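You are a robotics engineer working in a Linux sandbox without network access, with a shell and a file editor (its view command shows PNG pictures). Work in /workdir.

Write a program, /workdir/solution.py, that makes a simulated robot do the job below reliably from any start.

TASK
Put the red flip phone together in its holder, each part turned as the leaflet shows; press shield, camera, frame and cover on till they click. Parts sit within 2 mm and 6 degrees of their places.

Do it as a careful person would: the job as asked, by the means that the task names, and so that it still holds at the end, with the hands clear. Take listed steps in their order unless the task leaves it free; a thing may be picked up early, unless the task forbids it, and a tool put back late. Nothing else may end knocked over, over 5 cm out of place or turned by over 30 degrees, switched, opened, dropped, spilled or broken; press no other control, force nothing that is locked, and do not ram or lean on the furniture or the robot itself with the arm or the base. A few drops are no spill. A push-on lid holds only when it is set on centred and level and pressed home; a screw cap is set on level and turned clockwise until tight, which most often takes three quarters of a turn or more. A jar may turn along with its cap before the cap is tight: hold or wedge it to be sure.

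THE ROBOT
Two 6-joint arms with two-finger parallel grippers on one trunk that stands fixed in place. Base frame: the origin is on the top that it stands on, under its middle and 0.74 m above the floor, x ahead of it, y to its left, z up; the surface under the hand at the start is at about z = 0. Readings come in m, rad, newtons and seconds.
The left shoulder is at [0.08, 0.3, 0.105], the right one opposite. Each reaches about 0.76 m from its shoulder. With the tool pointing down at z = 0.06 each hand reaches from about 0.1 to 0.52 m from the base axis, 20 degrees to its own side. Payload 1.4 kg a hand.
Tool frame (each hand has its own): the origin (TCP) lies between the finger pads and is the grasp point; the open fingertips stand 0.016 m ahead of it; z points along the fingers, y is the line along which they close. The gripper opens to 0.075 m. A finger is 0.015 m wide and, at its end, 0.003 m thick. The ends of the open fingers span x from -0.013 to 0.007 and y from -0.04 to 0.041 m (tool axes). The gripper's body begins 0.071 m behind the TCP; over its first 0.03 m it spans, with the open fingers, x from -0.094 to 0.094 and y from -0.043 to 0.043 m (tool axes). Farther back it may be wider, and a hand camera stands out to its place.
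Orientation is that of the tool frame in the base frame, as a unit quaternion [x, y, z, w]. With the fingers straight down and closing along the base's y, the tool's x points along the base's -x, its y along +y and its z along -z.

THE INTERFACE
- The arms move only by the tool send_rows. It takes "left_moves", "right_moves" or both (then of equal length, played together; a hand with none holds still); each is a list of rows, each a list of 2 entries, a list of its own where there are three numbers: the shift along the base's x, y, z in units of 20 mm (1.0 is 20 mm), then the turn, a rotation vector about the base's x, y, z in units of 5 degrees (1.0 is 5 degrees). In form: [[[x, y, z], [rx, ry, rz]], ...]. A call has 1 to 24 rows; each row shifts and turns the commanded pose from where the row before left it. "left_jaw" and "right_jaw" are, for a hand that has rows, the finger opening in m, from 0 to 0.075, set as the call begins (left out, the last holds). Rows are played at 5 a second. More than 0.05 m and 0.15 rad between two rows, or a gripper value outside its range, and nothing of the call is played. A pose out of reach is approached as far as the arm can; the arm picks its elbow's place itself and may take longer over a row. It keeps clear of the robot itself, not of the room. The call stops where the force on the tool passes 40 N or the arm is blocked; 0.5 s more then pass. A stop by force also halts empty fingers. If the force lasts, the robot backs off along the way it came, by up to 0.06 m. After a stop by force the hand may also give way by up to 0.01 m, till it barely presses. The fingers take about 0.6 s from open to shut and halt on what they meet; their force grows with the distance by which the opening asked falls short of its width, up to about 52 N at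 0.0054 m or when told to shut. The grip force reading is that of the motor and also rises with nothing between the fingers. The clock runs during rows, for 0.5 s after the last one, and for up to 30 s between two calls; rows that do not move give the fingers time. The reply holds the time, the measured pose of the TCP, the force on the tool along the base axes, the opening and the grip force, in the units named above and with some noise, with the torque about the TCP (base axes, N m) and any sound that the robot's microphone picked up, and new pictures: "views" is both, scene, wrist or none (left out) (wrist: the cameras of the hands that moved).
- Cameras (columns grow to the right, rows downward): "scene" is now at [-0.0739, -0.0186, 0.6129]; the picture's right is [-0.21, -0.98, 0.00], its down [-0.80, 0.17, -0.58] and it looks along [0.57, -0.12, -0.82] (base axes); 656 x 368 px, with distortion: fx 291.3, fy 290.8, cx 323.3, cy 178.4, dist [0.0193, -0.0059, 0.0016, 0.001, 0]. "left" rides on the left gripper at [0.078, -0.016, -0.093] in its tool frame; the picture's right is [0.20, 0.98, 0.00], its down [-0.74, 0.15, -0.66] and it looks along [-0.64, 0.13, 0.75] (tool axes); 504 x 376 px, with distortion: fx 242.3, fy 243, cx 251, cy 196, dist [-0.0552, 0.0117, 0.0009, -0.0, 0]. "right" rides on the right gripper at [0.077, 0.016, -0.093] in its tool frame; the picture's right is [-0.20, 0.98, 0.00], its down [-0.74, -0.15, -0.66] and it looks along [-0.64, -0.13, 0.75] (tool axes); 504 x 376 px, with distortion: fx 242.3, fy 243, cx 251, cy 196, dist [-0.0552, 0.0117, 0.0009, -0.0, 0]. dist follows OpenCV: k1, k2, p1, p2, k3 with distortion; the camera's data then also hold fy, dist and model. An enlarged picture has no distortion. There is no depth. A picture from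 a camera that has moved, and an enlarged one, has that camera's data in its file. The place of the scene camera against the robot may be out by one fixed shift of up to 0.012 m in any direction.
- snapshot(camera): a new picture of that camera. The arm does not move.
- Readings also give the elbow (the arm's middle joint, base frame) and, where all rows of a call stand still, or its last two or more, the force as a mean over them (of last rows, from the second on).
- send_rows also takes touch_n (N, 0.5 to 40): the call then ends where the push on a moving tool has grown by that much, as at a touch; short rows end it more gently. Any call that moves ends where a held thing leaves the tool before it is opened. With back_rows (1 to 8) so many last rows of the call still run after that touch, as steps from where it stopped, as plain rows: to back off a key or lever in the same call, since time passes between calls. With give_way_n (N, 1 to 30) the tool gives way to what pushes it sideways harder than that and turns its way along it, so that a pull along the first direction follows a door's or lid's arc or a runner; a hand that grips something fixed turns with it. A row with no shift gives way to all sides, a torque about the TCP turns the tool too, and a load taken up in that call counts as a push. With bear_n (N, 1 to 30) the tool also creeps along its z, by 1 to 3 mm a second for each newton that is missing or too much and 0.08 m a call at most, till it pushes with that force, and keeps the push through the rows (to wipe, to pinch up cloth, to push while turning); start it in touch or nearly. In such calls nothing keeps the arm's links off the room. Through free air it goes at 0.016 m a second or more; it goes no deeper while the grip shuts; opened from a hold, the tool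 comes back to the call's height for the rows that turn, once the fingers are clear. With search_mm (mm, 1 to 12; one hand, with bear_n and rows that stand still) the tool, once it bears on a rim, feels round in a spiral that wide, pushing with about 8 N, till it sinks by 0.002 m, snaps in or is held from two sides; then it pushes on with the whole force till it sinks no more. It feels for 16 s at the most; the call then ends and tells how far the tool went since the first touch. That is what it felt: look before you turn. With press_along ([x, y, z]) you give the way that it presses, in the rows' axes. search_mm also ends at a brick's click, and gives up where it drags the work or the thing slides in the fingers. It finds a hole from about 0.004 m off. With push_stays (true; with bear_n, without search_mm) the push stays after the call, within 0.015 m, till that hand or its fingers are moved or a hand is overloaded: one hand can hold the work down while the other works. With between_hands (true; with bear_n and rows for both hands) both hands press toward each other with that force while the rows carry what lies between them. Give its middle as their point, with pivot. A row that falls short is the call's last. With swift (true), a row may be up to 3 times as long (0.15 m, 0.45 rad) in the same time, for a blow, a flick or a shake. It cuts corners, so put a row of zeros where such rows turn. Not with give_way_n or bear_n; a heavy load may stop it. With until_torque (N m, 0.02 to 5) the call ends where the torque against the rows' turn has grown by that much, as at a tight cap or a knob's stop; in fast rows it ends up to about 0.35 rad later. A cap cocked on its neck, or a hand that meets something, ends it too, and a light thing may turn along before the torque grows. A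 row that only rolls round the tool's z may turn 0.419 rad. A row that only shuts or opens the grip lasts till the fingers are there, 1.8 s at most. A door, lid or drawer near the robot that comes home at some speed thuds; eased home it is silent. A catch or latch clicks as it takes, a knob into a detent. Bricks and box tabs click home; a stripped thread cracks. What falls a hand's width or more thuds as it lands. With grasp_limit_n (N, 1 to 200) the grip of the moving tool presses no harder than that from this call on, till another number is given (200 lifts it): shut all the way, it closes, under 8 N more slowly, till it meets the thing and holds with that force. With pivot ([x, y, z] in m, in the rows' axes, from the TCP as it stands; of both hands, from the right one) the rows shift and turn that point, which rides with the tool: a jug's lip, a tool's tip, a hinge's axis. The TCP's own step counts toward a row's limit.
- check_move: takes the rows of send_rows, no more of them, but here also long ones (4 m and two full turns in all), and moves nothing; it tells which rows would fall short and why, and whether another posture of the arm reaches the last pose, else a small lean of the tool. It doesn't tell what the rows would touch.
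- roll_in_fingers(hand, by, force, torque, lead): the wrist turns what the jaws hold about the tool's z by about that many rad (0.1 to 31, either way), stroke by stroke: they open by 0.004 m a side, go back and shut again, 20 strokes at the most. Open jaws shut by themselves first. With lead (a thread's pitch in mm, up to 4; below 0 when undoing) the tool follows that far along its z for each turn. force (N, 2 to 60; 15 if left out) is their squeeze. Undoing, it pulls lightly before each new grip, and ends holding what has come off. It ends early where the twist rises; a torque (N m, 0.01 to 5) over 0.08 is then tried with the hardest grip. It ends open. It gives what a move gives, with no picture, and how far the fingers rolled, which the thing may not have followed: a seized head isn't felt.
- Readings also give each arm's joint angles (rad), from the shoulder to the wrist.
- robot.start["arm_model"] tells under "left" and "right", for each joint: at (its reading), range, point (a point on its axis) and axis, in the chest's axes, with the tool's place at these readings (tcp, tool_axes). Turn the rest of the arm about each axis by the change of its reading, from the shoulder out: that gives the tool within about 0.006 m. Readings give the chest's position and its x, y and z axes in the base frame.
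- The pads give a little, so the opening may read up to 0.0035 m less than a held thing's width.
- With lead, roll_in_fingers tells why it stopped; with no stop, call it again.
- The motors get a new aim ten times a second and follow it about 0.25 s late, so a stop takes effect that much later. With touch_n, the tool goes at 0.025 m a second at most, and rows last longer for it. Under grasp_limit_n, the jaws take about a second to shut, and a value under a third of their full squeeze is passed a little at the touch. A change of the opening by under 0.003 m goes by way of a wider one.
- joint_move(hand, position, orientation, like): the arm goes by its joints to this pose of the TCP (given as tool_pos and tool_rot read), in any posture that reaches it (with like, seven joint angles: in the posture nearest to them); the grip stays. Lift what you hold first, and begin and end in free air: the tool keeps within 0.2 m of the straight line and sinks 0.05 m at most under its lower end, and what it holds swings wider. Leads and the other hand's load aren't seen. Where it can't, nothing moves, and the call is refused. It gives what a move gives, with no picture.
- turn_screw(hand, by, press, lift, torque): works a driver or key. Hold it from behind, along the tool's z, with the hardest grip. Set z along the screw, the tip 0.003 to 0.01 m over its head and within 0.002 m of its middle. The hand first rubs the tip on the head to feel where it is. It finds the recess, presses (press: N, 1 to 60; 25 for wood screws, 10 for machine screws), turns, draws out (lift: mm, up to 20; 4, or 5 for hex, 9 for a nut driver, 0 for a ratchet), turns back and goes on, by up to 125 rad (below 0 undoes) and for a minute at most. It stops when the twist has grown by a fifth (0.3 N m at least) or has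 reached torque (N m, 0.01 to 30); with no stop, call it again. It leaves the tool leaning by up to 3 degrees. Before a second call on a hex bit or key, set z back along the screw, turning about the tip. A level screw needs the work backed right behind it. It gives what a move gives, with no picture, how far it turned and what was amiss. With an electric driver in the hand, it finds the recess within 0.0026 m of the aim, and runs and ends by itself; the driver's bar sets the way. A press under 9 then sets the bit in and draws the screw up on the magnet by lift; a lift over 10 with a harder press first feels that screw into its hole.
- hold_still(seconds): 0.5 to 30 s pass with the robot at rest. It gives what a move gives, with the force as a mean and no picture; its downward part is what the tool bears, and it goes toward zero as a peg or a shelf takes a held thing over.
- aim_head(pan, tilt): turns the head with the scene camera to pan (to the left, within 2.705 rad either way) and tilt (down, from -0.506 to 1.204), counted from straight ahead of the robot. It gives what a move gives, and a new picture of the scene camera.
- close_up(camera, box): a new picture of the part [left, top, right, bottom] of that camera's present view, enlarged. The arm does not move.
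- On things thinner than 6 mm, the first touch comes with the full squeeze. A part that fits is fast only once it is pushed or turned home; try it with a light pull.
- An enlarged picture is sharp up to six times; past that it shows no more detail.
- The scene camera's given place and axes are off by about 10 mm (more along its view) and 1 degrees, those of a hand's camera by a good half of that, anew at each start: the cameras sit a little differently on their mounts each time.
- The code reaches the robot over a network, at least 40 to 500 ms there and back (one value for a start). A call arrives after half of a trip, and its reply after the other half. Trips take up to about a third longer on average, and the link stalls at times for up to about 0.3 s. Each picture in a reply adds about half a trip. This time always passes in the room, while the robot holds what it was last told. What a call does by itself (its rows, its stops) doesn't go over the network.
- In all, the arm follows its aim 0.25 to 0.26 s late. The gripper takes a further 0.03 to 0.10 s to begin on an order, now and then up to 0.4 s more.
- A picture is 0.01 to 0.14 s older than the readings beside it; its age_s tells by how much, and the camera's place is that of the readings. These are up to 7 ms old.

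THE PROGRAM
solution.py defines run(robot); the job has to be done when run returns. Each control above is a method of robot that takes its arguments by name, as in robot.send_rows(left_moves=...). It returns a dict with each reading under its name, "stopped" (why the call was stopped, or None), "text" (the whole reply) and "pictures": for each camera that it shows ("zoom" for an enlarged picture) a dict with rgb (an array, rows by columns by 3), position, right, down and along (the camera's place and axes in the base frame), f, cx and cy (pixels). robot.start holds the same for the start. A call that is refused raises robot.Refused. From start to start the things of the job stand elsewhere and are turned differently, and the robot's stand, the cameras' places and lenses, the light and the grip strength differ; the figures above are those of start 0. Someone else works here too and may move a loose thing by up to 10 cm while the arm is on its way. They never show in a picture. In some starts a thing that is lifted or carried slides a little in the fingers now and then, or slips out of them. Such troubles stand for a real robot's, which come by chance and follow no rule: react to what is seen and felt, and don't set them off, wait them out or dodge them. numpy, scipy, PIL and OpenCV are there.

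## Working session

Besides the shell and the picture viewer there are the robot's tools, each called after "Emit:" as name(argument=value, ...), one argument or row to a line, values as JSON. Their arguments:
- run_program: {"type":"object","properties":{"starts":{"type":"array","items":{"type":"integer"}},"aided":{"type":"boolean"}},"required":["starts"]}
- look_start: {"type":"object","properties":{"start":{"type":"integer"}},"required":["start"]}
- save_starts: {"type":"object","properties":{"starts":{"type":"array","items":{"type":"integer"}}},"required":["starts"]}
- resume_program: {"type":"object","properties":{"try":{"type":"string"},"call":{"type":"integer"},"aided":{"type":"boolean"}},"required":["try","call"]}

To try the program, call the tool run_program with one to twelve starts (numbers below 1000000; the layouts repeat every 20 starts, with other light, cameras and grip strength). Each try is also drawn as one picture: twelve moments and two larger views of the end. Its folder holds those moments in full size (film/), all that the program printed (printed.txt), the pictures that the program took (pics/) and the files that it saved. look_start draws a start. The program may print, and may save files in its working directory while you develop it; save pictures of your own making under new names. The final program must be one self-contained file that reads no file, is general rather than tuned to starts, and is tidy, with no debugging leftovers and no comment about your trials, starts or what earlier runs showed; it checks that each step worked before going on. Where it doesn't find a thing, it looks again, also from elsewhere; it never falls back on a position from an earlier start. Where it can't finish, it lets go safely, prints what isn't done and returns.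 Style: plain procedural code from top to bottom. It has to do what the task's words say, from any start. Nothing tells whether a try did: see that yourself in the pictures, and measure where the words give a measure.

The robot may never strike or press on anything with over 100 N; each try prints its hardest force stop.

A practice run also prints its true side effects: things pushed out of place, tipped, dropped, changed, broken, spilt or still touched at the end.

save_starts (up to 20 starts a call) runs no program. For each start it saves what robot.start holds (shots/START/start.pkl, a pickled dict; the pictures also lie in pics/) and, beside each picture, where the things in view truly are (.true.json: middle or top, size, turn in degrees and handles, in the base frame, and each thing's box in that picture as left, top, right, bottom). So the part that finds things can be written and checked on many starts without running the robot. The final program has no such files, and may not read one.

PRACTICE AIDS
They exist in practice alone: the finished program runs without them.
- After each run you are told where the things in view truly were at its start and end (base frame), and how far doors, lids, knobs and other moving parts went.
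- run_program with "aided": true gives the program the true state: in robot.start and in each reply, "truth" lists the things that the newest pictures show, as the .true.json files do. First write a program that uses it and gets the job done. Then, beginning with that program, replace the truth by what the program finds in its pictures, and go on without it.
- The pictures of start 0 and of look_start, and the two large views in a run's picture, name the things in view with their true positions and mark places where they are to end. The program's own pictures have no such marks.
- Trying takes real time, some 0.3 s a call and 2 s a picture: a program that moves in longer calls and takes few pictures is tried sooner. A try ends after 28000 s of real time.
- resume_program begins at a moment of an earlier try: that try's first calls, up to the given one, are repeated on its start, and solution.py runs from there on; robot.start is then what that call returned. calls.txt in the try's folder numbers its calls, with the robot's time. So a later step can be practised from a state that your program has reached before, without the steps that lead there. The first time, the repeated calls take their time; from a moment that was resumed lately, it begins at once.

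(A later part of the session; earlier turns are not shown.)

```bash
cd /workdir && cat src/70_work.py
```

```text
# ---------------------------------------------------------------- the parts, in the leaflet's order
# base, seat: what a part sits on, and where. grip: x and z of the fingertips on it. squeeze: in N.
# Heights over the seat: rim, where the fingertips have to stop; lip, where the part lands if it is off.
# press: x of the place where it is pressed, for a part that clicks.

PARTS = {
    "housing": dict(base="holder", seat=pose(0, 0, 10), grip=(-3, 3.5), squeeze=25, rim=0, lip=2),
    "key mat": dict(base="housing", seat=pose(-14, 0, 7.5), grip=(-4, 0.8), squeeze=10, rim=8.2, lip=4),
    "board": dict(base="housing", seat=pose(0, 0, 11.5), grip=(-4, -1.3), squeeze=10, rim=1.5, lip=1.5),
    "shield": dict(base="board", seat=pose(22, 6, 1), grip=(-4.5, 0.4), squeeze=12, rim=0, lip=1.4, press=-1),
    "camera": dict(base="board", seat=pose(40, -13, 1), grip=(-3.5, 1.5), squeeze=12, rim=2, lip=2, press=-1),
    "sim": dict(base="board", seat=pose(-31, 0, 1), grip=(-4, -1.3), squeeze=6, rim=2.1, lip=2.1),
    "frame": dict(base="housing", seat=pose(0, 0, 11.5), grip=(2, 2), squeeze=25, rim=0, lip=1.5, press=8),
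    "ringer": dict(base="frame", seat=pose(35.1, 9.6, 4.9), grip=(-2.5, 0.8), squeeze=12, rim=4.1, lip=4.1),
    "battery": dict(base="frame", seat=pose(-20.6, 0, 3), grip=(-4, 2.2), squeeze=15, rim=6, lip=6),
    "cover": dict(base="frame", seat=pose(0, 0, 6.7), grip=(-4, 0.8), squeeze=15, rim=0, lip=2.3, press=0),
}
CARRY = 56  # height of the fingertips between places
STANCES = (270, 360), (200, 250), (120, 520)  # where the hands wait while the scene camera looks


def seat_of(job, name):
    """A part's place in the holder's axes."""
    return job["seated"][PARTS[name]["base"]] @ PARTS[name]["seat"]


def at_height(T, height):
    return shifted(T, (0, 0, height - T[2, 3]))


def flat(T):
    return pose(*T[:3, 3], yaw_of(T))


def is_large(thing):
    """Whether a picture of the thing tells how it is tilted."""
    return max(thing["size"]) > 60


def gap(name, off):
    """By how much the worst corner of a part is off to a side, with the part's pose in the axes of its seat."""
    corners = SHAPES[name]["corners"][::2] * (name != "ringer")
    return np.abs(apply(off, corners) - corners)[:, :2].max()


# ---------------------------------------------------------------- choosing an arm


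def grasp_of(name, lean, turn):
    """The hand's pose in a part's axes."""
    x, z = PARTS[name]["grip"]
    return pose(yaw=turn) @ pose(x, 0, z, 0, -lean)


def reaches(arm, hand):
    return arm["side"] * hand[1, 3] > -170 and all(joints_for(arm, at_height(hand, z))[1] > 9 for z in (5, 45))


def choose_grasp(arms, name, places, turn=0):
    """The arm that holds a part most easily at all these poses, and its grasp; or None."""
    choices = []
    for arm in arms:
        for lean in range(4, 33, 2):
            grasp = grasp_of(name, lean, turn)
            if all(reaches(arm, flat(T) @ grasp) for T in places):
                choices.append((lean - arm["side"] * places[0][1, 3] / 15, arm, grasp))
                break
    return min(choices, key=lambda choice: choice[0])[1:] if choices else None


def plan_grasp(job, arms, name, T):
    """An arm and a grasp that take a part to its seat, else such as can at least move it; or None."""
    return (choose_grasp(arms, name, [T, job["holder"] @ seat_of(job, name)])
            or choose_grasp(arms, name, [T], 180) or choose_grasp(arms, name, [T]))


def park(arm, stance=STANCES[0]):
    if np.linalg.norm(step_between(arm["hand"], parking(arm, *stance))[:3]) > 20:
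        rise(arm, CARRY)
        travel(arm, parking(arm, *stance))


def call_arm(job, arm):
    job["arm"] = arm
    for other in job["arms"]:
        if other is not arm:
            park(other)
    rise(arm, CARRY)


# ---------------------------------------------------------------- fetching a part


def waiting(job, rest):
    return [name for name in RESTS[rest] if name not in job["seated"]]


def look_around(job, stance):
    """Surveys the work place, and notes where the rests hold their parts."""
    for arm in job["arms"]:
        park(arm, stance)
    job["survey"] = survey(job["robot"])
    for rest in RESTS:
        if waiting(job, rest):
            score, T = spot(job["survey"], laden(rest, waiting(job, rest)), 0)[0]
            note("rest", score, T)
            if score > 0.5:
                job["places"].update({name: T @ laid_out(rest, name) for name in waiting(job, rest)})


def find_holder(job):
    thing = SHAPES["holder"]
    yellow_block = dict(thing, edges=thing["edges"][thing["edges"][:, 6] == YELLOW[0]])
    for stance in STANCES:
        look_around(job, stance)
        score, T = spot(job["survey"], thing, 0)[0]
        note("holder", score, T)
        if score > 0.5:
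            job["holder"] = search(job["survey"], yellow_block, T, 3, [0, 180], 0.8)[0][1]
            return
    raise Mishap("the holder is nowhere to be seen")


def leads(job, name):
    """Poses at which a part may lie: where it was last known to be, then where new surveys show its like."""
    last = job["places"].get(name)
    if last is not None:
        yield last
    for stance in STANCES:
        look_around(job, stance)
        hits = spot(job["survey"], SHAPES[name], 6)
        for score, T in hits[:2]:
            note("lead", score, T)
            if score > max(0.5, hits[0][0] - 0.1):
                yield T if last is None else same_way(name, T, last)


def same_way(name, T, before):
    """Of the poses in which a symmetric part looks alike, the one that is turned least from before."""
    period = {"shield": 180, "camera": 90, "ringer": 1}.get(name, 360)
    return T @ pose(yaw=period * round(wrap(yaw_of(before) - yaw_of(T)) / period))


def recognise(job, arm, name, guess):
    """Looks for a part under the hand. Gives its pose and the thing to steer by, or None."""
    thing = SHAPES[name]
    view = look(arm, thing, guess, 45)
    for rest in RESTS:
        if name in RESTS[rest]:
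            ground = laden(rest, waiting(job, rest), laid_out(rest, name))
            T, share, _ = sight(view, ground, guess, range(-6, 7, 2))
            own = fit([view], thing, T, spread(0.3, 0.1, 0.1, 1), 0.7)[1]
            note("on rest", share, T, own)
            if share > 0.55 and own > 0.55:
                return level(arm, T), ground
    T, share, _ = sight(view, thing, guess, [0] if name == "ringer" else range(-15, 16, 3))
    note("alone", share, T)
    if share < 0.55:
        return None
    return level(arm, T) if is_large(thing) else flat(T), thing


def fetch(job, name):
    """Finds a part and picks it up."""
    for guess in leads(job, name):
        plan = plan_grasp(job, job["arms"], name, guess)
        if plan:
            arm, grasp = plan
            call_arm(job, arm)
            travel(arm, at_height(flat(guess) @ grasp, CARRY), opening=SHAPES[name]["size"][1] + 18)
            seen = recognise(job, arm, name, guess)
            if seen:
                job["places"][name] = seen[0]
                grasp = (plan_grasp(job, [arm], name, seen[0]) or plan)[1]
                note("grasp " + arm["name"], 0, grasp)
                pick_up(job, arm, name, *seen, grasp if abs(wrap(yaw_of(grasp) - yaw_of(plan[1]))) < 90 else plan[1])
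                return
    raise Mishap(f"the {name} is not to be found within reach")


def pick_up(job, arm, name, T, ground, grasp):
    """Steers the open fingers down round a part, shuts them and lifts it."""
    thing = SHAPES[name]
    for height, tolerance in ((thing["size"][2] + 7, [3, 3, 4, 2, 2, 3]), (0, [1.6, 1.2, 0.6, 0.7, 1, 1.5])):
        for tries in range(10):
            error = step_between(arm["hand"], T @ pose(z=height) @ grasp)
            note("pick", height, error, arm=arm)
            own = np.r_[error[:3] @ T[:3, :3], np.degrees(error[3:]) @ T[:3, :3]]
            if (np.abs(own) < np.multiply(tolerance, 1 + tries / 12)).all():
                break
            correct(arm, error)
            T, share, _ = track([look(arm, thing, T, 9 if is_large(thing) else 30)], ground, T,
                                spread(5, 5, 1 if is_large(ground) else 0.05, 2))
            if share < 0.45:
                raise Mishap(f"the {name} is no longer where it was")
            job["places"][name] = T = level(arm, T) if is_large(ground) else T
        else:
            raise Mishap(f"the fingers do not get round the {name}")
    held = inv(arm["hand"]) @ T
    work_jaws(arm, 0, 5, grasp_limit_n=PARTS[name]["squeeze"])
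    note("shut", arm["opening"], held, arm=arm)
    if not holds(arm, name):
        raise Mishap(f"the fingers have not shut on the {name}")
    job["held"], arm["clicked"] = shifted(held, (0, -held[1, 3], 0)), False
    rise(arm, CARRY)
    see_held(job, arm, name)


def holds(arm, name):
    return -3.5 < arm["opening"] - SHAPES[name]["size"][1] < 1.5


def see_held(job, arm, name):
    """Measures how the part sits in the hand."""
    thing, guess = SHAPES[name], arm["hand"] @ job["held"]
    T, share, _ = track([look(arm, thing, guess, 7)], thing, guess, spread(0.4, 2, 4, 3))
    note("held", share, inv(inv(arm["hand"]) @ T), arm["opening"])
    if share < 0.4 or not holds(arm, name):
        raise Mishap(f"the {name} is not in the hand as it was")
    job["held"] = inv(arm["hand"]) @ T


def free_places(job, name):
    """Places on the bare mat for a part, the best first: roomy, and near to where it came from."""
    view, origin = job["survey"], job["places"][name]
    grid = np.stack(np.broadcast_arrays(np.arange(60, 520, 4)[:, None], np.arange(-480, 480, 4), 0), -1)
    top = sample(cv2.GaussianBlur(view["image"], (0, 0), 2), pixels(view, apply(inv(view["camera"]), grid)))
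    hue = top / top.sum(2, keepdims=True).clip(1)
    bare = np.linalg.norm(hue - np.median(hue, (0, 1)), axis=2) < 0.06
    shown = search(view, SHAPES[name], at_height(origin, 0), 30, [-4, 0, 4], 1.5)[0][1]
    bare |= (np.abs(apply(inv(shown), grid)[..., :2]) < np.array(SHAPES[name]["size"][:2]) / 2 + 14).all(2)
    room = 4 * cv2.distanceTransform(cv2.medianBlur(np.pad(bare, 3).astype(np.uint8), 5), cv2.DIST_L2, 5)[3:-3, 3:-3]
    merit = (np.minimum(room, 85) - 0.05 * np.linalg.norm(grid - shown[:3, 3], axis=2))[::4, ::4]
    return grid[::4, ::4].reshape(-1, 3)[np.argsort(-merit.ravel())[:150]] + origin[:3, 3] - shown[:3, 3]


def put_down(job, arm, name):
    """Lays the held part on the mat, turned so that it can be taken from there to its seat."""
    for place in free_places(job, name):
        for yaw in sorted(range(-150, 151, 15), key=abs):
            T = pose(*place, yaw)
            if reaches(arm, T @ inv(job["held"])) and all(
                    choose_grasp(job["arms"], name, [T @ pose(yaw=play)]) for play in (-12, 12)):
                note("put down", 0, T)
                travel(arm, at_height(T @ inv(job["held"]), CARRY))
                settle(arm, step_between(arm["hand"], at_height(T, 10) @ inv(job["held"])))
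                bear_down(arm, 6, 28)
                let_go(job, arm, name)
                return
    raise Mishap(f"there is no room to put the {name} down")


def let_go(job, arm, name):
    job["places"][name], job["held"] = flat(arm["hand"] @ job["held"]), None
    work_jaws(arm, SHAPES[name]["size"][1] + 6, 3)
    rise(arm, CARRY)


# ---------------------------------------------------------------- fitting a part


def assembly(job):
    """The holder with the parts that are seated so far."""
    return piled(SHAPES["holder"], [(SHAPES[name], T) for name, T in job["seated"].items() if name != "holder"])


def see_phone(job, arm, name, lies):
    """Measures the holder against the hand and the seated parts against the holder, past a part at a pose.

    Gives the pose of that part's seat.
    """
    view = without(look(arm, SHAPES["holder"], arm["holder"], 8), SHAPES[name], lies)
    T, share, slides = track([view], assembly(job), arm["holder"], spread(5, 5, 1, 2))
    if share < 0.55:
        view = without(look(arm, SHAPES["holder"], arm["holder"], 30), SHAPES[name], lies)
        T, share, slides = max((T, share, slides), sight(view, assembly(job), arm["holder"], range(-8, 9, 2)),
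                               key=lambda result: result[1])
    if share < 0.4:
        raise Mishap("the holder is not in sight")
    arm["holder"] = level(arm, T)
    for other, (x, y, turn) in zip(list(job["seated"])[1:], slides):
        job["seated"][other] = pose(x, y, 0, np.degrees(turn)) @ job["seated"][other]
    return arm["holder"] @ seat_of(job, name)


def set_in(job, arm, name):
    """Carries the held part over its seat, lowers it till it has landed true, and lets go."""
    part = PARTS[name]
    travel(arm, at_height(arm["holder"] @ seat_of(job, name) @ inv(job["held"]), CARRY))
    landings = 0
    for tries in range(20):
        see_held(job, arm, name)
        seat = see_phone(job, arm, name, arm["hand"] @ job["held"])
        off = inv(seat) @ arm["hand"] @ job["held"]
        tips = apply(inv(job["held"]), [[x, y * arm["opening"] / 2, 0] for x in (0, 14) for y in (-1, 1)])
        lowest = max(part["rim"] - tips[:, 2].min(), 0)
        touch, height = max(lowest, part["lip"]), off[2, 3]
        note("set", touch, off, gap(name, off), arm=arm)
        sunk = height < part["lip"] - 0.8
        if height < touch + 0.8 and gap(name, off) < (1.0 if sunk else 0.3) + 0.05 * landings:
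            if height > lowest - 2.3:
                break
        near = tries > 0 and gap(name, off) < 2.5 and tilt_of(off) < 1.5 + 0.2 * tries and height < 18
        error = step_between(arm["hand"], seat @ pose(z=touch - 1.2 if near else 13) @ inv(job["held"]))
        if near and touch - 2 < height < touch + 0.5:
            error[2] = 0
        landings += near
        correct(arm, error)
    else:
        raise Mishap(f"the {name} does not come to its seat")
    if lowest < part["lip"] - 0.5 and height > lowest + 0.3:
        send(arm, straight(upward(lowest - height), 1))
    let_go(job, arm, name)


def inspect(job, arm, name):
    """Looks at a part in the phone from two sides. Gives its pose in the axes of its seat, or None."""
    thing, views = SHAPES[name], []
    for yaw in (-60, 0):
        travel(arm, at_height(arm["holder"] @ seat_of(job, name) @ pose(yaw=arm["side"] * yaw), CARRY), opening=75)
        seat = see_phone(job, arm, name, arm["holder"] @ seat_of(job, name))
        view = look(arm, thing, seat, 12)
        holder = fit([without(view, thing, seat)], assembly(job), arm["holder"], spread(0.2, 0.2, 0.05, 0.05), 1)[0]
        views.append(dict(view, camera=inv(holder @ seat_of(job, name)) @ view["camera"]))
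    turns = [0] if name == "ringer" else range(-12, 13, 3)
    off, share, _ = track(views, thing, np.eye(4), spread(5, 5, 8, 0.1 if name == "ringer" else 8), turns)
    note("result", share, off, gap(name, off))
    return off if share > 0.45 else None


def touch_down(job, arm, name, off, x):
    """Brings the shut fingertips to just over a part in the phone, at this x on it."""
    point = apply(off, [x, 0, SHAPES[name]["size"][2]])
    seat = arm["holder"] @ seat_of(job, name)
    send(arm, [STILL] * 2, opening=1)
    for tries in range(6):
        goal = shifted(within_reach(arm, seat @ pose(*point + [0, 0, 25], 0, -15)), (0, 0, -23.5 if tries else -18))
        error = step_between(arm["hand"], goal)
        note("touch", tries, error, arm=arm)
        if tries and np.abs(error[:3]).max() < (2.5 if is_large(SHAPES[name]) else 1.2):
            return
        correct(arm, error)
        seat = see_phone(job, arm, name, seat @ off)
    raise Mishap(f"the fingertips do not get onto the {name}")


def nudge(job, arm, name, off):
    """Slides a part that has caught on a rim toward its seat, with a light touch on its worse end."""
    ends = np.array([[-0.2, 0, 0], [0.2, 0, 0]]) * SHAPES[name]["size"][0] * is_large(SHAPES[name])
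    ways = ends - apply(off, ends)
    worse = np.argmax(np.abs(ways[:, 1]))
    touch_down(job, arm, name, off, ends[worse, 0])
    bear_down(arm, 3, 7)
    way = ways[worse, :2] + np.clip(12 * ways[worse, :2], -6, 6)
    note("nudge", 0, np.r_[way, 0, 0, 0, 0], arm=arm)
    before = arm["hand"]
    send(arm, straight(np.r_[arm["holder"][:3, :2] @ way, 0, 0, 0], 1.2))
    note("slid", 0, step_between(before, arm["hand"]), arm=arm)
    rise(arm, CARRY)


def press(job, arm, name, off):
    touch_down(job, arm, name, off, PARTS[name]["press"])
    bear_down(arm, 30, 28)
    note("press", arm["clicked"], inv(arm["holder"] @ seat_of(job, name)) @ arm["hand"], arm=arm)
    rise(arm, CARRY + 10)


def bed_in(job, arm, name):
    """Gets a part that lies in the phone fully into its seat. Tells whether that could be done."""
    for _ in range(7):
        off = inspect(job, arm, name)
        if off is None:
            break
        job["places"][name] = arm["holder"] @ seat_of(job, name) @ off
        highest = apply(off, SHAPES[name]["corners"][::2])[:, 2].max()
        if gap(name, off) > 7:
            break
        if gap(name, off) > 1.3 or highest > 0.9:
            nudge(job, arm, name, off)
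        elif "press" in PARTS[name] and not arm["clicked"]:
            press(job, arm, name, off)
        else:
            job["seated"][name] = seat_of(job, name) @ at_height(flat(off), 0)
            return True
    return False


# ---------------------------------------------------------------- the job


def advance(job, name):
    """Takes the next step with a part, going by where it is now."""
    arm, held = job["arm"], job["held"]
    seat = job["holder"] @ seat_of(job, name)
    if held is None:
        at_seat = name in job["places"] and np.linalg.norm((job["places"][name] - seat)[:2, 3]) < 45
        if not (at_seat and bed_in(job, arm, name)):
            fetch(job, name)
    elif abs(yaw_of(held)) < 90:
        set_in(job, arm, name)
    else:
        put_down(job, arm, name)


def recover(job, name):
    """After a mishap: notes whether the part is still held, and gets the hand clear."""
    arm = job["arm"]
    if job["held"] is not None and not holds(arm, name):
        job["places"][name], job["held"] = at_height(flat(arm["hand"] @ job["held"]), 10), None
    if job["held"] is None and arm["opening"] > 3:
        work_jaws(arm, arm["opening"] + 6, 2)
    rise(arm, CARRY + 10)


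def fit_part(job, name):
    for _ in range(16):
        try:
            advance(job, name)
        except (Mishap, job["robot"].Refused) as trouble:
            print(f"{name}: {trouble}")
            recover(job, name)
        if name in job["seated"]:
            return
    raise Mishap(f"the {name} could not be fitted")


def prepare(robot):
    arms = [make_arm(robot, name) for name in ("left", "right")]
    job = {"robot": robot, "arms": arms, "arm": arms[0], "held": None, "places": {}, "seated": {"holder": np.eye(4)}}
    for arm in arms:
        find_fingertips(arm)
    find_holder(job)
    for arm in arms:
        arm["holder"] = job["holder"]
    return job
```

```bash
cd /workdir; cat dev/rec.py dev/e9.py dev/e13.py dev/states.py dev/show.py dev/rd.py dev/r1.py; ls runs | tail -20; cat build.sh
```

```text
# ======== development only
import pickle, time, traceback, builtins
np.set_printoptions(precision=2,suppress=True,linewidth=200)
LOG=[]; TAG=['']; FITS=[]; NZ=[0]; OUT=open('out.txt','w',buffering=1); BASE=[0]
def print(*a):
    builtins.print(BASE[0]+len(LOG),'PRINT',*a,file=OUT); builtins.print(' '.join(map(str,a))[:90])
class Rec:
    def __init__(s,r): s.r=r; s.start=r.start; s.Refused=r.Refused; s.last=r.start; s.truth={t['name']:t for t in r.start.get('truth',[])}
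    def __getattr__(s,name):
        def f(**k):
            r=getattr(s.r,name)(**k)
            if 'left_tool_pos' in r: s.last=r
            for t in r.get('truth',[]): s.truth[t['name']]=t
            d={a:b for a,b in r.items() if a!='pictures'}
            if 'zoom' in r.get('pictures',{}): r['pictures']['zoom']['n']=NZ[0]; NZ[0]+=1
            d['pictures']={c:{a:b for a,b in p.items() if a!='rgb'} for c,p in r.get('pictures',{}).items()}
            d['call']=name; d['args']=k; d['tag']=TAG[0]; LOG.append(d)
            ex=[l for l in r['text'].split('\n') if not l.startswith(('left_','right_','chest','head','clock','pictures')) and 'joints allow' not in l and 'of its own' not in l]
            if ex and name!='check_move': builtins.print(BASE[0]+len(LOG),'   !',name,ex,file=OUT)
            return r
        return f
_as_view=as_view
def as_view(p): return dict(_as_view(p),n=p.get('n',-1))
_fit=fit; THINGS={}
def fit(views,thing,guess,deviation,reach=2.0):
    r=_fit(views,thing,guess,deviation,reach)
    key=(len(LOG),thing['size'])
    f=dict(call=BASE[0]+len(LOG),key=key,tag=TAG[0],views=[dict(n=v['n'],camera=v['camera'],hidden=cv2.imencode('.png',v['hidden'])[1]) for v in views],thing=dict(thing,edges=thing['edges'].astype(np.float32)),guess=guess,dev=deviation,reach=reach,T=r[0],share=r[1],info=r[2])
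    if FITS and FITS[-1]['key']==key:
        if r[1]>FITS[-1]['share']: FITS[-1]=f
    else: FITS.append(f)
    return r
_survey=survey; NS=[0]
def survey(robot):
    v=_survey(robot); cv2.imwrite('survey%d.jpg'%NS[0],v['image'][:,:,::-1].astype(np.uint8),[1,96]); pickle.dump({k:x for k,x in v.items() if k not in('image','hidden')},open('survey%d.pkl'%NS[0],'wb')); NS[0]+=1; return v
def six(T):
    t=to_twist(T) if np.ndim(T)==2 else T
    return '[%.2f %.2f %.2f | %.2f %.2f %.2f]'%(*t[:3],*np.degrees(t[3:]))
def save(): pickle.dump(LOG,open('log.pkl','wb')); pickle.dump(FITS,open('fits.pkl','wb'))
def note(what,v,e,extra=None,arm=None):
    builtins.print(BASE[0]+len(LOG),what,'%.2f'%v,six(e),*(['%.2f'%extra] if extra is not None else []),*(['Fz%.0f s%.2f'%(arm['force'][2],FITS[-1]['share'] if FITS else 0)] if arm else []),file=OUT)
LONG={'housing':'flip phone housing','key mat':'key mat','board':'circuit board','sim':'sim card','ringer':'ringer','battery':'flat battery','shield':'shield can','camera':'camera module','frame':'middle frame','cover':'battery cover'}
def tr(robot,name):
    t=robot.truth.get(LONG[name]); builtins.print(BASE[0]+len(LOG),'== done',name,'wall %d'%(time.time()-T0),'cpu %d'%time.process_time(),'sim',robot.last.get('clock'),*([t['centre'],t['yaw'],t['tilt'],t['foot_top_z']] if t else []),file=OUT)
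T0=time.time()
def dump(job,name):
    j=dict(job,robot=None,arms=[dict(a,robot=None) for a in job['arms']],arm=job['arm']['name']); 
    j['survey']=dict(j['survey'],image=cv2.imencode('.jpg',j['survey']['image'].astype(np.uint8))[1],hidden=None)
    for a in j['arms']: a['lens']=dict(a['lens'],rgb=a['lens']['rgb'].shape)
    pickle.dump((j,name,BASE[0]+len(LOG)),open('state_%d.pkl'%(BASE[0]+len(LOG)),'wb'))
def undump(robot):
    import base64,zlib
    r=robot.r.hold_still(seconds=0.5); blob=zlib.decompress(base64.b64decode(STATES[min(STATES,key=lambda t:abs(t+1-r['clock']))]))
    j,name,BASE[0]=pickle.loads(blob); j['robot']=robot
    im=cv2.imdecode(j['survey']['image'],1); j['survey'].update(image=im.astype(np.float32),hidden=np.zeros(im.shape[:2],np.uint8))
    for a in j['arms']:
        a['robot']=robot; take_readings(a,r); a['lens']['rgb']=np.zeros(a['lens']['rgb'],np.uint8)
    j['arm']=j['arms'][j['arm']=='right']; BASE[0]+=1
    return j
_advance=advance
def advance(job,name):
    dump(job,name); _advance(job,name)
STATES=None; LAST=None
def run(robot):
    robot=Rec(robot)
    try:
        job=prepare(robot) if STATES is None else undump(robot)
        for name in PARTS:
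            if name in job['seated']: continue
            TAG[0]=name; fit_part(job,name); tr(robot,name); save()
            if name==LAST: break
        for arm in job['arms']: park(arm)
        print('all done')
    except Exception: print('FAILED',TAG[0]); traceback.print_exc(file=OUT)
    save()
def run(robot):
    robot=Rec(robot)
    try:
        job=undump(robot); arm=job['arm']; name=[n for n in PARTS if n not in job['seated']][0]; TAG[0]=name; part=PARTS[name]
        rng=np.random.default_rng(1)
        travel(arm, at_height(arm["holder"] @ seat_of(job, name) @ inv(job["held"]), CARRY))
        def see(tag):
            see_held(job,arm,name); seat=see_phone(job,arm,name,arm['hand']@job['held']); off=inv(seat)@arm['hand']@job['held']; note(tag,robot.last['clock'],off,gap(name,off),arm); return seat,off
        for k in range(8):
            a=k*2.4; d=1.6*np.array([np.cos(a),np.sin(a)])
            for h in (13,part['lip']+6,part['lip']+2.5)[k>0:]:
                seat,off=see('  at'); settle(arm,step_between(arm['hand'],seat@pose(*d,h)@inv(job['held'])))
            see('start')
            try:
                if k%2==0: send(arm,[STILL]*3,bear_n=6,search_mm=6)
                else:
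                    bear_down(arm,3,7); see('bear')
                    t=np.arange(25)*np.pi/4; r=np.interp(np.arange(25),[0,2,22,24],[0,2.5,5.5,0]); p=np.c_[r*np.cos(t),r*np.sin(t),np.zeros((25,4))]
                    send(arm,np.diff(p,axis=0))
            except Mishap as m: print(m)
            see('END '+('search' if k%2==0 else 'wiggle'))
            send(arm,straight(upward(10),3))
    except Exception: print('FAILED',TAG[0]); traceback.print_exc(file=OUT)
    save()
import sys,pickle,base64,zlib,glob,numpy as np,cv2
S={}
for a in sys.argv[1:]:
    run,call=a.split(':'); run=glob.glob('/workdir/runs/'+run+'*')[0]; call=int(call)
    j,name,n=pickle.load(open('%s/state_%d.pkl'%(run,call),'rb'))
    if name not in('housing','frame'): j['survey']['image']=cv2.imencode('.jpg',np.zeros((8,8,3),np.uint8))[1]
    t=[float(l.split()[1]) for l in open(run+'/calls.txt') if l.split()[0]==str(call)][0]
    S[t]=base64.b64encode(zlib.compress(pickle.dumps((j,name,n)))).decode(); print(a,name,'held' if j['held'] is not None else '',t)
open('/workdir/tmp/states.py','w').write('STATES=%r\n'%S)
from lib import *
# show.py run scale call call ...
F=fits(sys.argv[1]); best={}
for f in F:
    if f['call'] not in best or f['share']>best[f['call']]['share']: best[f['call']]=f
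fshow([best[min(best,key=lambda c:abs(c-int(a)))] for a in sys.argv[3:]],k=float(sys.argv[2]))
from lib import *
run=rundir(sys.argv[1]); L=pickle.load(open(run+'/log.pkl','rb')); base=int(sys.argv[4]) if len(sys.argv)>4 else 0
R0=None
for i in range(int(sys.argv[2]),int(sys.argv[3])+1):
    d=L[i-1-base]
    for a in ('left','right'):
        if a+'_moves' in d['args']:
            R=pose(*1000*np.array(d[a+'_tool_pos'])); R[:3,:3]=Rotation.from_quat(d[a+'_tool_rot']).as_matrix(); R=R@TIPS
            if R0 is None: R0=R; print(six(R))
            m=np.array(d['args'][a+'_moves']); print(i,a[0],len(m),'cmd',np.round(m[:,0].sum(0)*20,1),d['args'].get(a+'_jaw',''),'read',six(step_between(R0,R)),d[a+'_ft_force'],d[a+'_grip_width'])
from lib import *
def state(run,call):
    run=rundir(run); n=max(n for n in [int(f.split('_')[-1][:-4]) for f in glob.glob(run+'/state_*.pkl')] if n<=call)
    return pickle.load(open(run+'/state_%d.pkl'%n,'rb'))[0]
if __name__=='__main__':
  out=[]
  for run,name,calls in (('020_start13','ringer',(461,463,466,489)),('020_start13','camera',(217,219,222,230)),('020_start9','shield',(168,170,173,187)),('020_start9','camera',(264,266,269,289)),('020_start9','sim',(324,327))):
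    F=fits(run); eye=state(run,100)['arms'][1]['eye']
    for c in calls:
        f=[f for f in F if f['call']==c][-1]; v=fviews(f); hand=v[0]['camera']@inv(eye)
        ray=v[0]['camera'][:3,3]-f['T'][:3,3]; ray/=ray[2]
        T,s,_=max((fit(v,SHAPES[name],shifted(f['T'],ray*z)@pose(x,pitch=p),spread(5,5,10,3),1.4) for z in (0,3,6) for p in (-10,0,10) for x in (-1,0,1)),key=lambda r:r[1])
        print(run[4:],name,c,'was %.2f'%f['share'],six(inv(f['T'])@hand),'free %.2f'%s,six(inv(T)@hand)); out.append(dict(f,thing=SHAPES[name],T=T,share=s))
  fshow([out[i] for i in (1,2,5,6,9,10)],k=0.9,W=1400)
012_start10
013_start0
014_start0
015_start13
015_start9
016_start13
017_start0
017_start13
018_start13
019_start13
019_start5
019_start6
019_start9
020_start13
020_start15
020_start2
020_start9
021_start0
021_start13
021_start9
#!/bin/sh
# ./build.sh [dev files...]  -> solution.py
cd /workdir; cat src/*.py "$@" > solution.py; python3 -m py_compile solution.py
```

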